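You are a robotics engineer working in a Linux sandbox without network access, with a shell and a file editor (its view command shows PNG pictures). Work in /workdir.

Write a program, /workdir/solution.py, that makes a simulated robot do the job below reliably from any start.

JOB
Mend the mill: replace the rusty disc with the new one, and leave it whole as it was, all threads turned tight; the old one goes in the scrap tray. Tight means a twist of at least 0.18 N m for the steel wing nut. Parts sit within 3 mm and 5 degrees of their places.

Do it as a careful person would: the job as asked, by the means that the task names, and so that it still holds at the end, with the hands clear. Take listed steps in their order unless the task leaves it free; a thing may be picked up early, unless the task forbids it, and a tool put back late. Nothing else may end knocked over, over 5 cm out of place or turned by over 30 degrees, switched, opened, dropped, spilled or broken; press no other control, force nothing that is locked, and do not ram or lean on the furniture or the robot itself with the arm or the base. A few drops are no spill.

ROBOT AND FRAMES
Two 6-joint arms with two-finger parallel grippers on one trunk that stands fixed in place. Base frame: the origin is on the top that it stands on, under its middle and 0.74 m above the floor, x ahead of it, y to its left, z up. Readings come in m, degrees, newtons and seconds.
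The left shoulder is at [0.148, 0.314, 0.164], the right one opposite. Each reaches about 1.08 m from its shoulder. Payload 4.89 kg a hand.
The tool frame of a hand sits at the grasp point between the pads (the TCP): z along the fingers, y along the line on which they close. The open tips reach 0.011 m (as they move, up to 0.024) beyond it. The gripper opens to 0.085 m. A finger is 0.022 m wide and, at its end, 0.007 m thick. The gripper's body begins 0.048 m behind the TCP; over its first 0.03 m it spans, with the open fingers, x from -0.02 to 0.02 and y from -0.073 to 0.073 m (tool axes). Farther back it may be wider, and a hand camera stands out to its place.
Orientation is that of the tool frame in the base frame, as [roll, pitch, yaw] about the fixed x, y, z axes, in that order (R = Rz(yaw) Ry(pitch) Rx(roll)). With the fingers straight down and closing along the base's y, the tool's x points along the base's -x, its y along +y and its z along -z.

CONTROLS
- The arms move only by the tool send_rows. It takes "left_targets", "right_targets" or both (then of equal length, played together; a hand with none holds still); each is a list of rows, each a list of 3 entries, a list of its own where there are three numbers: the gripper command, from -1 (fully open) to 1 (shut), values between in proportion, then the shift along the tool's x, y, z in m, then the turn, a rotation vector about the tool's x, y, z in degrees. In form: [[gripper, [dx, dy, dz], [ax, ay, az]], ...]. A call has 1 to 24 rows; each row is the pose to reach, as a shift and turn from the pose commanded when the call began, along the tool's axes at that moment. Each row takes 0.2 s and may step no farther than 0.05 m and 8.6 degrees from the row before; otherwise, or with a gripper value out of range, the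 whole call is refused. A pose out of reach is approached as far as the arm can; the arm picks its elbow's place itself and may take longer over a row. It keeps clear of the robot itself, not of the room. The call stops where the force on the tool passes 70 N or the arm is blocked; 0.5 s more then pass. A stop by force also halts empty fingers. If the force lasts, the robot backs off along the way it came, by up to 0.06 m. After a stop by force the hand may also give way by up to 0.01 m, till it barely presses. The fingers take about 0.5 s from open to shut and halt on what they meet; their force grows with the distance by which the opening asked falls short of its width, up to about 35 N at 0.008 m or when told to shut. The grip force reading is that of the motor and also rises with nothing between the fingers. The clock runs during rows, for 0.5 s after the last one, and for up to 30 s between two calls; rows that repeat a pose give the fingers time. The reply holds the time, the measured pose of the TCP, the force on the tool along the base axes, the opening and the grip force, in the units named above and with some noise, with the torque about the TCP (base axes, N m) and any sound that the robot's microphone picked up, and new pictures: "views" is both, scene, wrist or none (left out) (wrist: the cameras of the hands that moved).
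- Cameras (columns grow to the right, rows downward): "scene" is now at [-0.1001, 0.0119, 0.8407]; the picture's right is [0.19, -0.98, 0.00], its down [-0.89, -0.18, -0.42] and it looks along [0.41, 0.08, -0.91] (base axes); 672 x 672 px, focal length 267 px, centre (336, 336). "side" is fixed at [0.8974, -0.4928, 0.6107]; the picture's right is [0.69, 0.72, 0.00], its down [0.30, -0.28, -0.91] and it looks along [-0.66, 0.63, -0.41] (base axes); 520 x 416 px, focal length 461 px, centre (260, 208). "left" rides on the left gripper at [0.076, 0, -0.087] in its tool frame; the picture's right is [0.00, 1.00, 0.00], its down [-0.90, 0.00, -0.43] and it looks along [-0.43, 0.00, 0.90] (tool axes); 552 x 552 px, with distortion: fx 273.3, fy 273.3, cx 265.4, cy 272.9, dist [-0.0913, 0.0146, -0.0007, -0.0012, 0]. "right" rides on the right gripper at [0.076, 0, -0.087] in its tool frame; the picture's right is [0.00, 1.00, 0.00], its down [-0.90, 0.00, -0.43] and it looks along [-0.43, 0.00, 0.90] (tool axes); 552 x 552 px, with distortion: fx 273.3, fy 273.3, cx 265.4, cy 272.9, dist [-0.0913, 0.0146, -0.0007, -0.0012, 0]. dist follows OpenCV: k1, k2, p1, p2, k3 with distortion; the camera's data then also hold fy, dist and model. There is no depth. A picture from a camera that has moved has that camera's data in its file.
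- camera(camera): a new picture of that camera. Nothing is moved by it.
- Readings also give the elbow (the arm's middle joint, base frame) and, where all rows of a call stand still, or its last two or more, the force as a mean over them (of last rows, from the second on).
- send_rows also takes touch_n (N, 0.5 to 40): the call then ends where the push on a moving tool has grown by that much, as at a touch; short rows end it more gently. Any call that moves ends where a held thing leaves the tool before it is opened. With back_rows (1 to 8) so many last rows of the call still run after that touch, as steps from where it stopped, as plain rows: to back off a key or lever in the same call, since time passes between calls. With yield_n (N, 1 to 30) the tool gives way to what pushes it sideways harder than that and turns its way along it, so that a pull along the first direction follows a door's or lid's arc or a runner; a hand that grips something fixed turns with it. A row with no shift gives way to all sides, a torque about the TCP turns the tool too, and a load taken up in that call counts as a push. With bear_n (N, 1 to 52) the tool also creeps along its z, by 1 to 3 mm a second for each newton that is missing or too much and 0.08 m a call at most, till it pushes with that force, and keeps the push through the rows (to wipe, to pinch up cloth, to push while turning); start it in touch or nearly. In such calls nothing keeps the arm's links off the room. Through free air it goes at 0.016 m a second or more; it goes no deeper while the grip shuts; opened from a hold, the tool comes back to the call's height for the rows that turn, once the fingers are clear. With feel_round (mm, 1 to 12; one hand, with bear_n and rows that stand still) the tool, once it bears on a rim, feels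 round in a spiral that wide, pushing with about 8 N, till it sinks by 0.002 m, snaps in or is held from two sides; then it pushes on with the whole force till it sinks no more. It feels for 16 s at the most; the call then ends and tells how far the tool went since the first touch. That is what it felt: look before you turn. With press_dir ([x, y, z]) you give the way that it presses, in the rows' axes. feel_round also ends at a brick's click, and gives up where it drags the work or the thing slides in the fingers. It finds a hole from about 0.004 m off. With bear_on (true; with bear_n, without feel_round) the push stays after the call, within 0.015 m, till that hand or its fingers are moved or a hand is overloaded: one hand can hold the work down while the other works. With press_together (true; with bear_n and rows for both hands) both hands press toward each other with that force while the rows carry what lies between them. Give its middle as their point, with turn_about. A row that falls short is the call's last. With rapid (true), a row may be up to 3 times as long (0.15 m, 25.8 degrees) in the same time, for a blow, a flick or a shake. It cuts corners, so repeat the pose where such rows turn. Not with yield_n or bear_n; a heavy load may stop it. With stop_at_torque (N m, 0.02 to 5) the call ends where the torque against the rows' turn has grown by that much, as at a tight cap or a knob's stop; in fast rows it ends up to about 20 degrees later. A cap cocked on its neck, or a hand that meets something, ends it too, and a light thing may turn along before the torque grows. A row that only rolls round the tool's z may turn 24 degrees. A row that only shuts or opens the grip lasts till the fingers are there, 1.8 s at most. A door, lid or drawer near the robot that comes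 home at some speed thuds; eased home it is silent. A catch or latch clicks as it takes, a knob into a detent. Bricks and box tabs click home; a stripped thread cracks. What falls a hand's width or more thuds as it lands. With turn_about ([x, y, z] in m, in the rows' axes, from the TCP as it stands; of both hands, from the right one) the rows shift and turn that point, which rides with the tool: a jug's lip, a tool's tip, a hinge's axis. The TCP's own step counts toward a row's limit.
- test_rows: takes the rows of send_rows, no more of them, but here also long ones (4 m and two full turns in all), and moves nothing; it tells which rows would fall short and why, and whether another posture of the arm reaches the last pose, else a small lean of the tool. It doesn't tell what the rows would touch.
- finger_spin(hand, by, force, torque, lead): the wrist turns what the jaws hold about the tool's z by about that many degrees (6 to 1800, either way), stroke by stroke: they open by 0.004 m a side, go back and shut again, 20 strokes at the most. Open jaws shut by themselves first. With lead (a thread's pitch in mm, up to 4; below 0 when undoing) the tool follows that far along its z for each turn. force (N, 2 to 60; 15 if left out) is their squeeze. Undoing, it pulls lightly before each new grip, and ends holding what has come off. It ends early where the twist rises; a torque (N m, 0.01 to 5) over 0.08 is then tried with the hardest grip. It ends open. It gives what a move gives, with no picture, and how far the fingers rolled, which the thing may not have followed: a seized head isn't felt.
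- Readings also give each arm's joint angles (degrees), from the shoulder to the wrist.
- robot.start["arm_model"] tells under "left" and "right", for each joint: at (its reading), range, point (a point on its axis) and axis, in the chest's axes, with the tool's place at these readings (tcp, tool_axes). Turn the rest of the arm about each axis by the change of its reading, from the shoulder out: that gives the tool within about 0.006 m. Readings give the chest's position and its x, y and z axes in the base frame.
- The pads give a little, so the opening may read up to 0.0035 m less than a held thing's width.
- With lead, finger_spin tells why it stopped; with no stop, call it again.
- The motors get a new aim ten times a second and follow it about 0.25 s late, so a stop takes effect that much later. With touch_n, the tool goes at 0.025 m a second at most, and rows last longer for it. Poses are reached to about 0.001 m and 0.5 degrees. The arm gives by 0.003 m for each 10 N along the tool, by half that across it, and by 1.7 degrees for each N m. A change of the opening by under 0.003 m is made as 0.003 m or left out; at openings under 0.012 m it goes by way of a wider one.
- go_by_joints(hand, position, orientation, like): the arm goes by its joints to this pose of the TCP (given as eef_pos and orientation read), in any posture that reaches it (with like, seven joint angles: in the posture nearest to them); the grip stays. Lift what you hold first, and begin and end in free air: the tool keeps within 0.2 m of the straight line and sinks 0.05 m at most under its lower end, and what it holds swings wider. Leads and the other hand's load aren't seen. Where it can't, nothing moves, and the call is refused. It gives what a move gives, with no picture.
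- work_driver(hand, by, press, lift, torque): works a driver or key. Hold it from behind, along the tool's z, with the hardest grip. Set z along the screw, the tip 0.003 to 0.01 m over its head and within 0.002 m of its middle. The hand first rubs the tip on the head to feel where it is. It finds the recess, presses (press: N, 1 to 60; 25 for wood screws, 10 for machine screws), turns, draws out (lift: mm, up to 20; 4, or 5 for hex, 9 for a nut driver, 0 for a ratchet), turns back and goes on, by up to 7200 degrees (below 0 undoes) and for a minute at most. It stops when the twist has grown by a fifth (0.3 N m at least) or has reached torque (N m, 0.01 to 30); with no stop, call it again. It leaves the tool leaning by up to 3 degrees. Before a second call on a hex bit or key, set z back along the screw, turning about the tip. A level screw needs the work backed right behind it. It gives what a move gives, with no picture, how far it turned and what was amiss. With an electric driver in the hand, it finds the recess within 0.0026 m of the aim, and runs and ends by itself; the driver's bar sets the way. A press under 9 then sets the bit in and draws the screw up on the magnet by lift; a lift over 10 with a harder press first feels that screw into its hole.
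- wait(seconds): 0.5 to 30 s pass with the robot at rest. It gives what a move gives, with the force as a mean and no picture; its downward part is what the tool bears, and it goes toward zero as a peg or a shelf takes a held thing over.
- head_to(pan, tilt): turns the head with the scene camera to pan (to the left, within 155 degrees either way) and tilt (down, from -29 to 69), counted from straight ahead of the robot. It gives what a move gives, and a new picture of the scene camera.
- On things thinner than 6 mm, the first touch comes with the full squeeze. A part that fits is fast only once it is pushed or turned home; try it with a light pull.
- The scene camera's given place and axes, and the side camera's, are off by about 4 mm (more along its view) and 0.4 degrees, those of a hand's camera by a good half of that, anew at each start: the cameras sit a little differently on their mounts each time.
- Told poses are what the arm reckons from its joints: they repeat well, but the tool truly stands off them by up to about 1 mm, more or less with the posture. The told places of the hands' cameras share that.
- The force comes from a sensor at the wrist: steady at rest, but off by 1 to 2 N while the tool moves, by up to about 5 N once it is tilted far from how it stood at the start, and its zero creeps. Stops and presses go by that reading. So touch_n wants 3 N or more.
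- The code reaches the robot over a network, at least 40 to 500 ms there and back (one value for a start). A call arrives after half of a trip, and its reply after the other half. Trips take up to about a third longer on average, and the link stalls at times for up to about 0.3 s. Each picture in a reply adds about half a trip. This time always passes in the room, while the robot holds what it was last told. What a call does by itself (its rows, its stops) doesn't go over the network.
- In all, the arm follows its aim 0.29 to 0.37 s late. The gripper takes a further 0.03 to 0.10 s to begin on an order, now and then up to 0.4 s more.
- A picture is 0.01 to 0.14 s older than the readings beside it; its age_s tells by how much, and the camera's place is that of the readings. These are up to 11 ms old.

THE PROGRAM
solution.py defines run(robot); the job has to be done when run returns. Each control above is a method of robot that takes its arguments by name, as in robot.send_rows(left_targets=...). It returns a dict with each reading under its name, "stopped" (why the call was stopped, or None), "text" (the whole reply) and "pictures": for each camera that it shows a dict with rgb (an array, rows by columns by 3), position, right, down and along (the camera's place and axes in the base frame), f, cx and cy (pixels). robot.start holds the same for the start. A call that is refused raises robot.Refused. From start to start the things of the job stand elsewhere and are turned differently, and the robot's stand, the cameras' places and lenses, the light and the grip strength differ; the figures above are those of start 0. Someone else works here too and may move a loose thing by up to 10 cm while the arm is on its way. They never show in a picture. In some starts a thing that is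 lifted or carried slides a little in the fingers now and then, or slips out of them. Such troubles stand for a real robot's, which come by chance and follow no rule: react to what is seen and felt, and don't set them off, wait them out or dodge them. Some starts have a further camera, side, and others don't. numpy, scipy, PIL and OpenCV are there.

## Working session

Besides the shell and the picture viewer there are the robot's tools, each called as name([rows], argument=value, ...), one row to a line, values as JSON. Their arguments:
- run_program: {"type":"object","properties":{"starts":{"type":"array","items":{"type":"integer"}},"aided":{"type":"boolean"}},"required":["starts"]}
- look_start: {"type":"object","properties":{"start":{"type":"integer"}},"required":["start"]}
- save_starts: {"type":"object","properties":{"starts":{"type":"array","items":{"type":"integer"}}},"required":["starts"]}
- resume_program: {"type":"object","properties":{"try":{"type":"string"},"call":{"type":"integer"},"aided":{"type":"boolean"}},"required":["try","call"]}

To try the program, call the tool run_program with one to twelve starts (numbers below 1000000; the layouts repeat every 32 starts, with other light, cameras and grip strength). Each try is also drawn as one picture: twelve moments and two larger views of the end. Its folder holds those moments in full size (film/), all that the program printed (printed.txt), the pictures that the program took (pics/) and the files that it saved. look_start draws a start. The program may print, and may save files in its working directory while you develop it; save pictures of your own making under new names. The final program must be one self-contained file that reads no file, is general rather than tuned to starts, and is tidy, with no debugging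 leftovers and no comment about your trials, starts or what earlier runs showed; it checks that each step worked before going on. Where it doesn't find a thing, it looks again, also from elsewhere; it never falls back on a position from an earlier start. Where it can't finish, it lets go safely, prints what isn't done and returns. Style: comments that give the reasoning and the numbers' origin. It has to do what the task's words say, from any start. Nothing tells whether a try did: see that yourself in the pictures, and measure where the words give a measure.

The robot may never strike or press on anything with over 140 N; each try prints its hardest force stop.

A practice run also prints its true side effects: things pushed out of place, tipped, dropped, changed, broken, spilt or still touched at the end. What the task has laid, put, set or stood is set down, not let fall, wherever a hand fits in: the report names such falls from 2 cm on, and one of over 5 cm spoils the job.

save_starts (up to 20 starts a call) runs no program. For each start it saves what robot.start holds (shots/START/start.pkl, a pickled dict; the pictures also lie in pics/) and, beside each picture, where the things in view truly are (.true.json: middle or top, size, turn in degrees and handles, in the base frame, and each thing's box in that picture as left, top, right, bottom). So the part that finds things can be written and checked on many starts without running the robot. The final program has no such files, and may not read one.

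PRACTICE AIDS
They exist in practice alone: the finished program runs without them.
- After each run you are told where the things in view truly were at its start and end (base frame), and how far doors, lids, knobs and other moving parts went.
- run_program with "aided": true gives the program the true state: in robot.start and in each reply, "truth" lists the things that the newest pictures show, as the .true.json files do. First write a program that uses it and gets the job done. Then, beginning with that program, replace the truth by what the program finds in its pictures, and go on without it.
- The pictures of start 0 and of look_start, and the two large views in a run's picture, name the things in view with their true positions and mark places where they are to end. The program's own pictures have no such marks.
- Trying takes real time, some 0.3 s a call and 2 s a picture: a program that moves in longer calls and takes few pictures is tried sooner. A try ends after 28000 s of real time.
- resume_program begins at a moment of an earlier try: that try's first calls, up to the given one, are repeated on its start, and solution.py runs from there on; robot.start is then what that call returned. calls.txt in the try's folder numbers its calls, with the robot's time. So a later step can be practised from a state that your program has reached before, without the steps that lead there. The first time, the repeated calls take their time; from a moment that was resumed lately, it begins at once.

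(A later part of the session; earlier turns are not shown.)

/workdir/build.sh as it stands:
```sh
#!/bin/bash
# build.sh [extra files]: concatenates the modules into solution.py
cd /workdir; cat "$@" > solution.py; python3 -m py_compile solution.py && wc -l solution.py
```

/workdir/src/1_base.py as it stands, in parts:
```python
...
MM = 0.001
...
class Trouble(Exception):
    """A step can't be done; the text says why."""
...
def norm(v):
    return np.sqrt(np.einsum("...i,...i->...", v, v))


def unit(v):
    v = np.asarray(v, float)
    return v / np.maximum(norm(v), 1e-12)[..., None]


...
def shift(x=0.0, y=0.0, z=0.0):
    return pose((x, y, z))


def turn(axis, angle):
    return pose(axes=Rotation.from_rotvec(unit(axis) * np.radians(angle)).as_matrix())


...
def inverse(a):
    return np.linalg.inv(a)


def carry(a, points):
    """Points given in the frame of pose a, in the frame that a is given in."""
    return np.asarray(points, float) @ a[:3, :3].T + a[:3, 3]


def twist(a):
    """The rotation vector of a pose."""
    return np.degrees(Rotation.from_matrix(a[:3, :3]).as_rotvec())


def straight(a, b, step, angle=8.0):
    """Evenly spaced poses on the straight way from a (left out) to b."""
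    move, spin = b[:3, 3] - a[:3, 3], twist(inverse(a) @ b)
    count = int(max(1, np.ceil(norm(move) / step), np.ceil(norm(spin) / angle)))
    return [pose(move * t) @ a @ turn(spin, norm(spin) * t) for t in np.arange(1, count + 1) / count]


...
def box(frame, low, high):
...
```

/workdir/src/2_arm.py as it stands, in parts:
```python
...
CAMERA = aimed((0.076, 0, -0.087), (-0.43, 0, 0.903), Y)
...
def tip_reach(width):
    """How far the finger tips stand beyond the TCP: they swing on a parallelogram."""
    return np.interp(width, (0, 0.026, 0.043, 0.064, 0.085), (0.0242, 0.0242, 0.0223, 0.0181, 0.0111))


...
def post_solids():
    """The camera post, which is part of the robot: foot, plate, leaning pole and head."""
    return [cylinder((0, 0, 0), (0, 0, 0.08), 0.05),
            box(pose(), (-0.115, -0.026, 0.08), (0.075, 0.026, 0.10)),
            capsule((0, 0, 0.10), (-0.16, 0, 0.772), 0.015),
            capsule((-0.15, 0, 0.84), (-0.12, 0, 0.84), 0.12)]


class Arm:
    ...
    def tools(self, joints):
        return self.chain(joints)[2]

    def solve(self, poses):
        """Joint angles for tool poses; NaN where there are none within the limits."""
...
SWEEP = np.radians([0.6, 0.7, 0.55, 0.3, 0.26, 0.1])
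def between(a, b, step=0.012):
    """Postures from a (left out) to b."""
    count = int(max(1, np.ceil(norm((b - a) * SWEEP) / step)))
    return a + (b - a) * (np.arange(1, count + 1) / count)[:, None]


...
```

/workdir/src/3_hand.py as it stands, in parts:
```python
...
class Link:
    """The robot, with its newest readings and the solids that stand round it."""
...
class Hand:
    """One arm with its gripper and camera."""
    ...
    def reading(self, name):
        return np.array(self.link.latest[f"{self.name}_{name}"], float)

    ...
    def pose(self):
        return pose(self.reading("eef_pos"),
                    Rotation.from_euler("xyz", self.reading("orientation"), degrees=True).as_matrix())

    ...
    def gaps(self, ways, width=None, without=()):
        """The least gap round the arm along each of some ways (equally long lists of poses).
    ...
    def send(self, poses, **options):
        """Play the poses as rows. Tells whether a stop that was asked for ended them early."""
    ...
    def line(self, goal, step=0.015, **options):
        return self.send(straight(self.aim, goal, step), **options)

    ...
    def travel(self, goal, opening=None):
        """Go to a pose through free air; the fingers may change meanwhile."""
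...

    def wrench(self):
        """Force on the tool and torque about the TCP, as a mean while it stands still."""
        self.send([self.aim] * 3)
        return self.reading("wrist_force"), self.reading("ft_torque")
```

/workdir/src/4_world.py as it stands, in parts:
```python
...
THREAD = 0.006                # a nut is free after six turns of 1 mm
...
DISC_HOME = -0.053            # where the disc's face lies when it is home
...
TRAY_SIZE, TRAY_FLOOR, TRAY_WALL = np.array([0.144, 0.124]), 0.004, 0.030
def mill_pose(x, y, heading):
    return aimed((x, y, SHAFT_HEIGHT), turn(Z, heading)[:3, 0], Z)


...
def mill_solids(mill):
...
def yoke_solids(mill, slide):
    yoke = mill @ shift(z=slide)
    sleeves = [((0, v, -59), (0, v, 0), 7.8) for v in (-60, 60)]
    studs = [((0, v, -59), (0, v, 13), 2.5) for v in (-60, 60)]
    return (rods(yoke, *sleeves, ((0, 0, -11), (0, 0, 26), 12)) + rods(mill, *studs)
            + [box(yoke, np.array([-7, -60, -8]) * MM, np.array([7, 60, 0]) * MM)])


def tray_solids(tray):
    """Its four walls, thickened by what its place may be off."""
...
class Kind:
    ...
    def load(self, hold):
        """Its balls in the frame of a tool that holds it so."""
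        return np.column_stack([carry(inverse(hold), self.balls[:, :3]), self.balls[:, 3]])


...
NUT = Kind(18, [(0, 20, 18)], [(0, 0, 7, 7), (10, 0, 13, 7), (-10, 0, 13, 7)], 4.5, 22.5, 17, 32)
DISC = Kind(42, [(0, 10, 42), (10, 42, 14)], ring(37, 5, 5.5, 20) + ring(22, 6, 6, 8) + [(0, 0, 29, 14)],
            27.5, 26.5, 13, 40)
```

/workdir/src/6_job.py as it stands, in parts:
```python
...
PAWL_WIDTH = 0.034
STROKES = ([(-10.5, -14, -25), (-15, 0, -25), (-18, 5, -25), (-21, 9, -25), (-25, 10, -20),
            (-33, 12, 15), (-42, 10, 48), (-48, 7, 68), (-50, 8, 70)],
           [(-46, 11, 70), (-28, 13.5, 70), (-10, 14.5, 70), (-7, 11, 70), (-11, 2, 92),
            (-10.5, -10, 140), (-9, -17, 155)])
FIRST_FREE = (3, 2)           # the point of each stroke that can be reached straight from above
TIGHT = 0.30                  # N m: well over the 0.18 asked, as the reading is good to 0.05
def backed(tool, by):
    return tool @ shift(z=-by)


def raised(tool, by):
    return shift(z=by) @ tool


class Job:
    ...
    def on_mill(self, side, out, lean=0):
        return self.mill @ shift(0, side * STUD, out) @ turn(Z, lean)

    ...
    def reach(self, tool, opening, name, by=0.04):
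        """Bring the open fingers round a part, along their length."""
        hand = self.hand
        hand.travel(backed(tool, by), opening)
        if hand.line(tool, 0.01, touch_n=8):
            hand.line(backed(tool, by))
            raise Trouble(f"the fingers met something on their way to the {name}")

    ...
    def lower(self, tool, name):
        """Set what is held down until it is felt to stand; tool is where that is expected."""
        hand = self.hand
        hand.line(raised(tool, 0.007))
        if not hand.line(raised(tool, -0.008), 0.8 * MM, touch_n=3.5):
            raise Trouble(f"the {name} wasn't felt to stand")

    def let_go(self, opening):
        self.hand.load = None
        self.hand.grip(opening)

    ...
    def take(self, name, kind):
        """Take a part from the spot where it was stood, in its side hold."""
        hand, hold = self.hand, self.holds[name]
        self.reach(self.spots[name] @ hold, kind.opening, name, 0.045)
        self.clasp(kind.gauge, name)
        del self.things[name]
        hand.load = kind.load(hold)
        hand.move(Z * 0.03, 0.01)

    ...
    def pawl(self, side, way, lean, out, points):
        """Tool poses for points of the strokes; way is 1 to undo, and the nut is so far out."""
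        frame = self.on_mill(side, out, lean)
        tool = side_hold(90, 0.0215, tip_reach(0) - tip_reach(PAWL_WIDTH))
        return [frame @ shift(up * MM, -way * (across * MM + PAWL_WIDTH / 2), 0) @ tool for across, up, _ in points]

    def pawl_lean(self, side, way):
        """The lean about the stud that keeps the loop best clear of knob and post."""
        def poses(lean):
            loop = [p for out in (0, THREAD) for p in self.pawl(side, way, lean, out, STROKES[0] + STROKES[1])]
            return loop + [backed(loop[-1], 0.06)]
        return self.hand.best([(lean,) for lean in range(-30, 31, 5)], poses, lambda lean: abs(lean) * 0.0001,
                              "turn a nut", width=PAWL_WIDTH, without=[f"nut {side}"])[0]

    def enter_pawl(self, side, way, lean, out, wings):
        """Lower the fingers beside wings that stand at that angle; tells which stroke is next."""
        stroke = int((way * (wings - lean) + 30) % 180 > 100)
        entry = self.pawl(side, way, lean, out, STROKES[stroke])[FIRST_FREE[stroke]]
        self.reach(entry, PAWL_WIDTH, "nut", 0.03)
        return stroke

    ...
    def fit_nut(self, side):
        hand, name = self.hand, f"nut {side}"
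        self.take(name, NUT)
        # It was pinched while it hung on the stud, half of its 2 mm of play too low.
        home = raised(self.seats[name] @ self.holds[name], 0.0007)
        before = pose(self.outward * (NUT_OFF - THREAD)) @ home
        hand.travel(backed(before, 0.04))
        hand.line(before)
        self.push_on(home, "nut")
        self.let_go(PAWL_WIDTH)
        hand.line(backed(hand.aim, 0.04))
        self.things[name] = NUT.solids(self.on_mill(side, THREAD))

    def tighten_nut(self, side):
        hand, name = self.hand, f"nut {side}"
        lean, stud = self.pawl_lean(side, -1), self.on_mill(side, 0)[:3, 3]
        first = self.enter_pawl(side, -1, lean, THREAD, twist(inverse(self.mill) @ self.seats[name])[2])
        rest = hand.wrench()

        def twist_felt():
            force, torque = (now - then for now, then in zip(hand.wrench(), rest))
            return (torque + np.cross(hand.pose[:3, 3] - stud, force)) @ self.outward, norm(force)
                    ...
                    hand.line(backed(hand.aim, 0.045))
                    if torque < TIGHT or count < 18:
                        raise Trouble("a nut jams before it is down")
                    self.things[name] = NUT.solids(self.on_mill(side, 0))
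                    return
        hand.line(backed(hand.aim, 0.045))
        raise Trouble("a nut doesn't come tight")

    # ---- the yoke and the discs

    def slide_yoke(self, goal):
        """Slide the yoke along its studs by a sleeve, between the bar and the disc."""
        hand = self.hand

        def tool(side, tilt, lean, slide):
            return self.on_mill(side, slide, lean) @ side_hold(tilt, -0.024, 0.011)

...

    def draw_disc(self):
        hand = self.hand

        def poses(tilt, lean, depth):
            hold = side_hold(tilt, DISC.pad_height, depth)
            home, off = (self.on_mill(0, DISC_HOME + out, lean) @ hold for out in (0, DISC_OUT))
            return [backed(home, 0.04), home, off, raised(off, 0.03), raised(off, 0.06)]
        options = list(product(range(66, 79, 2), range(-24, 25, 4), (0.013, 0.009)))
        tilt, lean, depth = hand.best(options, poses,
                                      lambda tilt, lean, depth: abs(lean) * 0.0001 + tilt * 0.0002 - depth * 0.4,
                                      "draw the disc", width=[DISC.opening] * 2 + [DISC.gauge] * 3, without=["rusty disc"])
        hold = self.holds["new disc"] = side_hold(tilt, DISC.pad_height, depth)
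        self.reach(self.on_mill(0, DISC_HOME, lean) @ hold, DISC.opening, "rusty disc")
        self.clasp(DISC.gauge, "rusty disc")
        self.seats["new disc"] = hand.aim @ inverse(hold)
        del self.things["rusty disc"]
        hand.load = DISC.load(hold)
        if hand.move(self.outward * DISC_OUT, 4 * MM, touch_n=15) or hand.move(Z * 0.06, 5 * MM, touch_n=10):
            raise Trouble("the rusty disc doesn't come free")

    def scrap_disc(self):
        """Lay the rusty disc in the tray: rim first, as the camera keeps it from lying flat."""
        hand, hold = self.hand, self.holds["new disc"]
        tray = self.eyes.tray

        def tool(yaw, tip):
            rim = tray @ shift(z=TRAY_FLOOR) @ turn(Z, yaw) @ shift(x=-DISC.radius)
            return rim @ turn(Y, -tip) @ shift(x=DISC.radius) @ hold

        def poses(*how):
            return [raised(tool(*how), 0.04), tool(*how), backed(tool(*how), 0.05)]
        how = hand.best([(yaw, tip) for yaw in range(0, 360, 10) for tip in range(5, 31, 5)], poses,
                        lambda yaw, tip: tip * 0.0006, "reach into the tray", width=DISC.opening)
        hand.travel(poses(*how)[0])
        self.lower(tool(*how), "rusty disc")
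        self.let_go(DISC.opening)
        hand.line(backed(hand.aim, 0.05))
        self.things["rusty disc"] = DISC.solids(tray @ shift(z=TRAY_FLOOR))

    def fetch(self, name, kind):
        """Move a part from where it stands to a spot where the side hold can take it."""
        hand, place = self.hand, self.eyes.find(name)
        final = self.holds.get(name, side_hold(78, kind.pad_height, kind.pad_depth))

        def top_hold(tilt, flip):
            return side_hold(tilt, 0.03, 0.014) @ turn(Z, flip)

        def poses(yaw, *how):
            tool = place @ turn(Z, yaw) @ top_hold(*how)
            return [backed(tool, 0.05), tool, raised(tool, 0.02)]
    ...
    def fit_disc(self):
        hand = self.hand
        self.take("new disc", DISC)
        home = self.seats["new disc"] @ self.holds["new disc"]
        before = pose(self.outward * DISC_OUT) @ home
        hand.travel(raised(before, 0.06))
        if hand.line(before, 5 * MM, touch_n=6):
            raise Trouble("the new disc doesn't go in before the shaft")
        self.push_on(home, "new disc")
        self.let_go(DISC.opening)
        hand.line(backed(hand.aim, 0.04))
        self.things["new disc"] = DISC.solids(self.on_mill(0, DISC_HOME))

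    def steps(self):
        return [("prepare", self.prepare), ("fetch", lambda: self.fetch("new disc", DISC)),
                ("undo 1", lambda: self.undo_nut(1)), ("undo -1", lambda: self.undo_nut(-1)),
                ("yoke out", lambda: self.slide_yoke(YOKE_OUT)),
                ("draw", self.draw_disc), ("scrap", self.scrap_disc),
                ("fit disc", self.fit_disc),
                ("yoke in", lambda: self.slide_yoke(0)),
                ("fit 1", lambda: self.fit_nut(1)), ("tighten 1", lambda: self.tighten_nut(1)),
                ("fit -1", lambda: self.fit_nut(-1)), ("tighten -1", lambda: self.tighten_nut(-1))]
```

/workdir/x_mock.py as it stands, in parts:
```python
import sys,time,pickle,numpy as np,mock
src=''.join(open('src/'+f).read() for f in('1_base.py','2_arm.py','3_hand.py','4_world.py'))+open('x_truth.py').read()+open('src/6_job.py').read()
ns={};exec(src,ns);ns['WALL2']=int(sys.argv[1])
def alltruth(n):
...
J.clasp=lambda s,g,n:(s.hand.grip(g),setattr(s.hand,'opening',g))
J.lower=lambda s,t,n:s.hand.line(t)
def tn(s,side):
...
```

```bash
cd /workdir && cat > x_truth.py <<'E'
# stand-in for the vision module: real look motions, estimates from the truth
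import pickle
class Eyes:
    def __init__(s,link): s.link=link;s.n=0;s.shots=[]
    def shoot(s,hand,tag):
        d=s.link.call("camera",camera=hand.name)
        if 'truth' in d:
            p=d['pictures'][hand.name]
            s.shots.append(dict(tag=tag,hand=hand.name,pic=p,truth=tlist(d),all=TRUTH(s.link),tool=hand.pose,width=hand.width,joints={h.name:h.joints for h in s.link.hands.values()},load=hand.load is not None))
            pickle.dump(s.shots,open('shots.pkl','wb'))
    def glance(s,hand,point):
        """Look towards a point from high up without turning the shoulder."""
        now=hand.joints
        grid=np.array(list(product([now[0]],[np.clip(now[1],-8,4)],range(45,96,10),range(0,181,15),range(30,151,15),range(-165,166,15))),float)
        cameras=hand.arm.tools(grid)@CAMERA
        sight=unit(point-cameras[:,:3,3]);wanted=cameras[:,:3,2]*np.cos(0.2)-cameras[:,:3,1]*np.sin(0.2)
        cost=norm(sight-wanted)*2+abs(cameras[:,2,3]-0.62)*2+norm(cameras[:,:2,3]-point[:2])+norm((grid-now)*SWEEP)*0.2
        room=hand.room()
        for index in np.argsort(cost)[:300]:
            way=between(now,grid[index],0.03)
            if (room(way)>min(0.03,room(now)[0]-0.003)).all():
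                hand.travel(hand.arm.tools(grid[index])[0]);return s.shoot(hand,'glance')
        print('no glance',hand.name)
    def look(s,hand,point,distance,tag,unlike=(),without=()):
        solids=post_solids()+[x for h in s.link.hands.values() if h is not hand for x in h.arm.solids(h.joints,h.width)]+[x for k,v in s.link.things.items() if k not in without for x in v]
        cams=[pose(point)@turn(Z,az)@turn(Y,tilt)@turn(X,180)@turn(Z,roll)@shift(z=-distance)@turn(X,-10)
              for tilt,az in [(0,0)]+list(product((20,40),range(0,360,45))) for roll in range(0,360,30)]
        cams=np.array(cams);tools=cams@inverse(CAMERA);q=hand.arm.solve(tools)
        rays=point+(cams[:,None,:3,3]-point)*np.linspace(0.15,1,18)[:,None]
        clear=np.min([x(rays) for x in solids],0)/(np.linspace(0.15,1,18)*distance)
        cost=0.004*np.nan_to_num(norm((q-hand.joints)*SWEEP))+0.1*np.maximum(0.2-clear.min(1),0)+0.004*(1+cams[:,2,2])
        for c in unlike:
            cost+=0.01*np.maximum(1-np.array([norm(twist(inverse(c)@k)) for k in cams])/120,0)+0.01*np.maximum(1-norm(cams[:,:3,2]-c[:3,2])/0.6,0)
        k,=hand.best([(k,) for k in range(len(cams))],lambda k:[tools[k]],lambda k:cost[k],'look',width=hand.opening)
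        hand.travel(tools[k]);s.shoot(hand,tag);return cams[k]
    def survey(s):
        link=s.link;T=TRUTH(link)
        feet=[h.arm.shoulder for h in link.hands.values()]
        link.things['unseen']=[lambda p:np.maximum(p[...,2]-0.3,0.32-np.minimum(*[norm((p-f)[...,:2]) for f in feet]))]
        for hand in link.hands.values(): s.glance(hand,np.array([0.12,np.sign(hand.arm.shoulder[1])*0.08,0.0]))
        del link.things['unseen']
        yk=T['mill yoke'];f=1 if abs(yk['yaw'])<90 else -1
        s.mill=mill_pose(0.1+f*0.024,yk['centre'][1],0 if f>0 else 180)
        s.edge=pose((0.1+f*0.2,yk['centre'][1],0))@turn(Z,0 if f>0 else 180)
        e=s.edge
        link.things['room']=[box(e,(-.7,-.6,-.12),(0,.6,0)),box(e,(-1,-2,-1),(-.71,2,2)),box(e,(-1,-1,-1),(2,-.635,2)),box(e,(-1,.6,-1),(0,2,.06)),box(e,(-1,.8,-1),(0,2,.3)),box(e,(-1,.6,-1),(-.35,2,.3))]
        t=T['nix scrap'];s.tray=pose((*t['top'][:2],0))@turn(Z,t['yaw']);link.things['tray']=tray_solids(s.tray)
        l=T['leaflet'];link.things['leaflet']=[box(pose((*l['centre'][:2],0))@turn(Z,l['yaw']),(-.22,-.105,0),(.22,.105,.28))]
        s.disc=pose((*T['new disc']['centre'][:2],0));link.things['new disc']=DISC.solids(s.disc)
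        link.things["mill"], link.things["yoke"] = mill_solids(s.mill), yoke_solids(s.mill, 0)
        link.things["rusty disc"]=DISC.solids(s.mill@shift(z=DISC_HOME))
        hand=link.hands['right' if f<0 else 'left'];idle=hand.other
        opts=[(idle.arm.tools([a,b,c,d,125,90])[0],a,b) for a in range(-90,121,15) for b in(0,-15) for c in(30,) for d in (120,)]
        out=lambda p,a,b:-0.01*(np.array([-np.sin(np.radians(a)),0,0])@s.mill[:3,2])+abs(b)*1e-5
        goal,a,b=idle.best(opts,lambda p,a,b:[p],out,'park')
        idle.travel(goal);s.hand=hand
        side=np.sign(hand.arm.shoulder[1])
        s.look(hand,carry(s.edge,(-.12,0,0))*(1,0,1)+Y*side*0.17,0.45,'over')
        seen=[]
        for k in range(4): seen.append(s.look(hand,carry(s.mill,(0,0,-0.03)),0.22,'mill',seen,('mill','yoke','rusty disc','room')))
        return hand
    def now(s,name,near=None):
        T=[t for t in tlist(s.link.latest) if t['name']==name] or [TRUTH(s.link)[name]]
        return min(T,key=lambda t:0 if near is None else norm(np.array(t['centre'])-near[:3,3]))
    def find(s,name,near=None):
        near=s.disc if near is None else near
        s.look(s.hand,near[:3,3],0.22,name,(),(name,'room'))
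        t=s.now('steel wing nut' if 'nut' in name else name,near);log('   find',name,t['centre'],t['yaw'],t['tilt'])
        return pose((*t['centre'][:2],0)) if t['tilt']<5 else None
    def find_tray(s):
        s.look(s.hand,s.tray[:3,3],0.27,'tray',(),('tray','room'))
        t=s.now('nix scrap');s.tray=pose((*t['top'][:2],0))@turn(Z,t['yaw']);s.link.things['tray']=tray_solids(s.tray)
E
cat > x_log.py <<'E'
# development logging (never part of the final file)
import traceback,time
np.set_printoptions(precision=1,suppress=True,linewidth=200)
LOGF=open('log.txt','w')
def log(*a): print(*a,file=LOGF,flush=True)
def tlist(d):
    t=d.get('truth') or []
    return t.get('things',[]) if isinstance(t,dict) else t
def tshow(d,keys=('nut','disc','yoke')):
    return ' '.join('%s%s/%s/%s'%(x['name'].split()[-1][0] if 'disc' not in x['name'] else x['name'][0].upper(),[round(v*1e3) for v in x['centre']],x.get('tilt'),round(1e3*(x['foot_top_z'][1]-x['foot_top_z'][0]))) for x in tlist(d) if any(k in x['name'] for k in keys)).replace(', ',',')
_call=Link.call
NCALL=[0]
def call(s,control,**k):
    d=_call(s,control,**k);NCALL[0]+=1
    why=d.get('stopped') or ''
    if 'out of reach' in d['text']: why+=str([l for l in d['text'].split('\n') if 'out of reach' in l])
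    snd=[l for l in d['text'].split('\n') if 'sound' in l.lower() or 'hear' in l.lower()]
    h='left' if 'left_targets' in k else 'right'
    if why or snd:
        log('    #%d'%NCALL[0],d['time_s'],why.replace('the force on the tool ','').split(';')[0][11:170].replace('changed by as much as was asked','touch'),snd or '',np.array(d[h+'_eef_pos'])*1e3,d[h+'_wrist_force'],d[h+'_width'])
    if control=='send_rows' and s.hands[h].load is not None and tlist(d):
        P=s.hands[h].pose;t=min((t for t in tlist(d) if 'nut' in t['name'] or 'disc' in t['name']),key=lambda t:norm(t['centre']-P[:3,3]))
        log('      held',d['time_s'],t['name'][:5],carry(inverse(P),t['centre'])*1e3,'at',P[:3,3]*1e3,'tilt',t['tilt'],'w',d[h+'_width'])
    return d
Link.call=call
_allows=Hand.allows
def allows(s,p):
    r=_allows(s,p);NCALL[0]+=1
    if not r: log('    refused by test',p[-1][:3,3]*1e3,sys._getframe(1).f_code.co_name)
    return r
import sys
Hand.allows=allows
def wrap(cls,name):
    f=getattr(cls,name)
    def g(s,*a,**k):
        r=f(s,*a,**k);d=s.link.latest;h=getattr(s,'hand',None)
        log('  ',name,[x for x in a if isinstance(x,(str,int))],'#%d'%NCALL[0],d['time_s'],'w %.1f'%(h.width*1e3) if h else '',h.reading('wrist_force') if h else '',tshow(d));return r
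    setattr(cls,name,g)
for n in('clasp','let_go','push_on'): wrap(Job,n)
_best=Hand.best
def best(s,options,way,cost,purpose,**w):
    o=_best(s,options,way,cost,purpose,**w)
    log('   best',purpose,[int(x if abs(x)>=1 else x*1e3) if np.ndim(x)==0 else (x[:3,3]*1e3).round().tolist() for x in o],'gap %.0f'%(s.gaps([way(*o)],**w)[0]*1e3));return o
Hand.best=best
def TRUTH(link):
    T={t['name']:t for t in tlist(link.robot.start) if 'nut' not in t['name']}
    if T['mill yoke']['centre'][0]>0.1: T['leaflet']={'centre':[-.204,-.198,0],'yaw':90}
    T.setdefault('leaflet',{'centre':[.4,.25,0],'yaw':90})
    return T
E
cat > x_run.py <<'E'
def run(robot):
    job=Job(robot)
    for name,f in job.steps():
        try: f()
        except Exception as e:
            print('FAIL',name,repr(e));log('FAIL',name,repr(e),traceback.format_exc(limit=-3))
            job.hand.load=None;job.link.call('wait',seconds=1);log(tshow(job.link.latest))
            try:
                for t in tlist(job.link.latest):
                    if ('nut' in t['name'] or 'disc' in t['name']) and t['centre'][2]>-.1 and abs(t['centre'][2]-.125)>.005 and t['tilt']>5:
                        seen=[]
                        for k in range(2): seen.append(job.eyes.look(job.hand,np.array(t['centre']),.22,'fallen',seen,('room',)))
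            except Trouble as e: log(e)
            return
        log('DONE',name,'#%d'%NCALL[0],job.link.latest['time_s'],tshow(job.link.latest))
    seen=[]
    for k in range(2): seen.append(job.eyes.look(job.hand,carry(job.mill,(0,0,0.02)),.2,'end',seen,('mill','yoke','new disc','nut 1','nut -1','room')))
E
python3 - <<'E'
s=open('src/6_job.py').read()
i,j=s.index("    def tighten_nut("),s.index("    # ---- the yoke and the discs")
s=s[:i]+'''    def press_wing(self, nut, stroke, rows, rest):
        """Creep on along a stroke until the nut is tight; False if the stroke ends first.

        The twist is the force at the wrist times its lever, which ends at the pushing finger's
        edge. The arm gives by a centimetre meanwhile, so it is steered back onto the way.
        """
        hand, torque = self.hand, 0.0
        way = np.array([p[:3, 3] for a, b in zip(rows, rows[1:]) for p in straight(a, b, 0.3 * MM)])
        for _ in range(40):
            at = int(np.argmin(norm(way - hand.pose[:3, 3])))
            if at >= len(way) - 4:
                return False
            ahead = unit(way[at + 4] - way[at])
            step = ahead * np.interp(torque, (0, TIGHT), (2.5 * MM, 0.8 * MM)) + 0.8 * (way[at] - hand.pose[:3, 3])
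            force = (hand.force(pose(step) @ hand.aim) - rest) @ nut[:3, :3]
            edge = carry(inverse(nut), hand.pose[:3, 3]) + (-tip_reach(PAWL_WIDTH), (0.5 - stroke) * PAWL_WIDTH, 0)
            torque = np.cross(edge, force)[2]
            log('      twist %.3f'%torque,stroke,edge*1e3,force,hand.reading('ft_torque')*100)
            if torque > TIGHT or norm(force) > 50:
                break
        hand.line(pose(hand.pose[:3, 3] - 0.002 * ahead, hand.aim[:3, :3]))
        if torque < TIGHT:
            hand.line(backed(hand.aim, 0.045))
            raise Trouble("a nut jams")
        return True

    def tighten_nut(self, side):
        hand, name = self.hand, f"nut {side}"
        lean = self.pawl_lean(side, -1)
        first = self.enter_pawl(side, -1, lean, THREAD, twist(inverse(self.mill) @ self.seats[name])[2])
        rest = hand.force(hand.aim)
        # 24 strokes run the nut down its thread; a few more allow for a late start of the thread.
        for count in range(32):
            stroke = (first + count) % 2
            points = STROKES[stroke][0 if count else FIRST_FREE[stroke]:]
            rows = self.pawl(side, -1, lean, max(THREAD - count * 0.00025, 0), points)
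            if hand.send(rows, touch_n=10) and self.press_wing(self.on_mill(side, 0, lean), stroke, rows, rest):
                log('   tight at stroke',count)
                hand.line(backed(hand.aim, 0.045))
                if count < 18:
                    raise Trouble("a nut jams before it is down")
                self.things[name] = NUT.solids(self.on_mill(side, 0))
                return
        hand.line(backed(hand.aim, 0.045))
        raise Trouble("a nut doesn't come tight")

'''+s[j:]
s=s.replace('''        self.reach(self.spots[name] @ hold, kind.opening, name, 0.045)
''','''        now = self.eyes.find(name, self.spots[name])
        if now is not None and norm(now[:3, 3] - self.spots[name][:3, 3]) > 0.005 and kind is DISC:
            self.fetch(name, kind, now)
        self.reach(self.spots[name] @ hold, kind.opening, name, 0.045)
''')
s=s.replace('''    def fetch(self, name, kind):''','''    def fetch(self, name, kind, place=None):''').replace("hand, place = self.hand, self.eyes.find(name)","hand, place = self.hand, self.eyes.find(name) if place is None else place\n        self.things[name] = kind.solids(place)")
s=s.replace('''        hand.line(raised(tool, 0.007))
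        if not hand.line(raised(tool, -0.008), 0.8 * MM, touch_n=3.5):
            raise Trouble(f"the {name} wasn't felt to stand")''','''        if not (hand.line(raised(tool, 0.005), 3 * MM, touch_n=5) or hand.line(raised(tool, -0.015), 0.8 * MM, touch_n=3.5)):
            raise Trouble(f"the {name} wasn't felt to stand")''')
s=s.replace('''        del self.things["rusty disc"]
        hand.load = DISC.load(hold)
''','''        del self.things["rusty disc"]
        hand.load = DISC.load(hold)
        self.eyes.shoot(hand, 'held rusty')
''')
s=s.replace('''        hand.travel(raised(before, 0.06))
''','''        hand.travel(raised(before, 0.06))
        self.eyes.shoot(hand, 'held new')
''')
s=s.replace('''        hand.travel(backed(before, 0.04))
''','''        hand.travel(backed(before, 0.04))
        self.eyes.shoot(hand, 'held nut')
''')
s=s.replace('''    def draw_disc(self):
        hand = self.hand
''','''    def draw_disc(self):
        hand = self.hand
        self.eyes.find_tray()
''')
s=s.replace('''        self.things["rusty disc"] = DISC.solids(tray @ shift(z=TRAY_FLOOR))
''','''        self.things["rusty disc"] = DISC.solids(tray @ shift(z=TRAY_FLOOR))
        self.eyes.find_tray()
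''')
s=s.replace('''("fetch", lambda: self.fetch("new disc", DISC)),''','''("fetch", self.fetch_twice),''')
s=s.replace('''    def steps(self):''','''    def fetch_twice(self):
        for _ in range(3):
            try:
                return self.fetch("new disc", DISC)
            except Trouble as e:
                log('AGAIN', e)
                self.let_go(0.06)
                self.hand.line(backed(self.hand.aim, 0.05))

    def steps(self):''')
open('src/6_job.py','w').write(s)
s=open('src/3_hand.py').read()
i=s.index("    def wrench(")
s=s[:i]+'''    def force(self, goal):
        """Go to a pose close by and give the force on the tool there, as a mean over 0.6 s."""
        self.send([goal] * 4)
        return self.reading("wrist_force")


'''
open('src/3_hand.py','w').write(s)
s=open('x_mock.py').read()
s=s.replace("ns={};exec(src,ns);","ns={'log':lambda *a:0,'tlist':lambda d:[]};exec(src,ns);")
s=s.replace("J.lower=","ns['Eyes'].find=lambda s,name,near=None:(s.look(s.hand,(s.disc if near is None else near)[:3,3],.22,name,(),(name,'room')),s.disc if near is None else near)[1]\nJ.lower=")
open('x_mock.py','w').write(s)
E
export OMP_NUM_THREADS=1 OPENBLAS_NUM_THREADS=1; time (python3 x_mock.py 0 0 2 19 > v/m1.txt 2>&1 & python3 x_mock.py 0 3 4 17 >v/m2.txt 2>&1; wait); cat v/m1.txt v/m2.txt | sed 's/look:[0-9]*|/L/g' | cut -c1-420
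```

```text
0 0.1 t 374 cpu 8 park:(0.45 -0.42),0,0|58 L48 L45 L69 L72 L17 L41 pick:15,30,0|9 stand:(0.21 0.04),-90|12 take:75,0,17|14 turn:0|7 stand:(0.23 0.14)|8 take:75,0,17|14 turn:-15|7 stand:(0.21 -0.26)|8 slide:-1,75,0|6 L42 draw:66,0,13|6 reach:250,10|12 L58 L36 slide:-1,75,0|6 L57 turn:15|7 L41 turn:0|7
2 -0.1 t 393 cpu 15 park:(0.07 0.03),90,0|52 L44 L35 L31 L23 L38 L34 pick:165,45,0|17 stand:(-0.03 -0.20),-90|13 take:79,-20,7|10 turn:-5|7 stand:(-0.03 -0.10)|11 take:75,0,17|14 turn:-15|7 stand:(-0.01 -0.30)|8 slide:-1,75,0|6 L58 draw:66,0,13|6 reach:210,10|11 L73 L21 slide:-1,75,0|6 L60 turn:5|2 L18 turn:0|7
19 0.05 t 393 cpu 18 park:(0.06 0.03),90,0|62 L101 L15 L29 L38 L54 L14 pick:45,0,180|14 stand:(-0.01 -0.13),-90|14 take:75,20,17|14 turn:0|7 stand:(-0.01 -0.23)|8 take:79,-40,7|3 turn:-10|5 stand:(-0.01 -0.31)|11 slide:-1,85,-15|7 L22 draw:76,-16,9|3 reach:230,15|5 L25 L16 slide:-1,85,-15|7 L61 turn:15|7 L20 turn:-20|4
3 0.1 t 395 cpu 25 park:(0.07 0.03),90,0|62 L84 L15 L29 L38 L22 L41 pick:0,0,0|16 stand:(-0.01 -0.12),90|14 take:75,10,17|14 turn:0|7 stand:(-0.01 -0.22)|8 take:83,25,7|5 turn:-5|2 stand:(-0.03 -0.28)|8 slide:1,85,15|7 L36 draw:72,16,13|5 reach:220,25|13 L12 L19 slide:1,85,15|7 L15 turn:15|7 L54 turn:5|7
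4 -0.1 t 388 cpu 15 park:(0.06 0.03),90,0|52 L46 L35 L31 L23 L38 L25 pick:60,0,0|16 stand:(-0.03 -0.12),90|14 take:79,-20,7|10 turn:-5|7 stand:(-0.01 -0.22)|11 take:75,0,17|14 turn:-15|7 stand:(-0.01 -0.30)|8 slide:-1,75,0|6 L22 draw:66,0,13|6 reach:250,10|12 L34 L22 slide:-1,75,0|6 L39 turn:5|2 L18 turn:0|7
17 -0.05 t 397 cpu 19 park:(0.06 0.03),90,0|62 L70 L15 L23 L34 L34 L26 pick:0,0,0|17 stand:(-0.01 -0.15),-90|14 take:75,45,7|3 turn:20|4 stand:(-0.01 -0.25)|11 take:75,0,17|14 turn:-15|7 stand:(-0.03 -0.31)|8 slide:-1,75,0|6 L17 draw:66,-4,13|6 reach:150,15|15 L12 L21 slide:-1,75,0|6 L68 turn:10|5 L14 turn:0|7
real	1m0.499s
user	1m41.306s
sys	0m1.218s
```

```bash
cd /workdir
./build.sh src/1_base.py src/2_arm.py src/3_hand.py src/4_world.py x_truth.py src/6_job.py x_log.py x_run.py
```

```text
1155 solution.py
```

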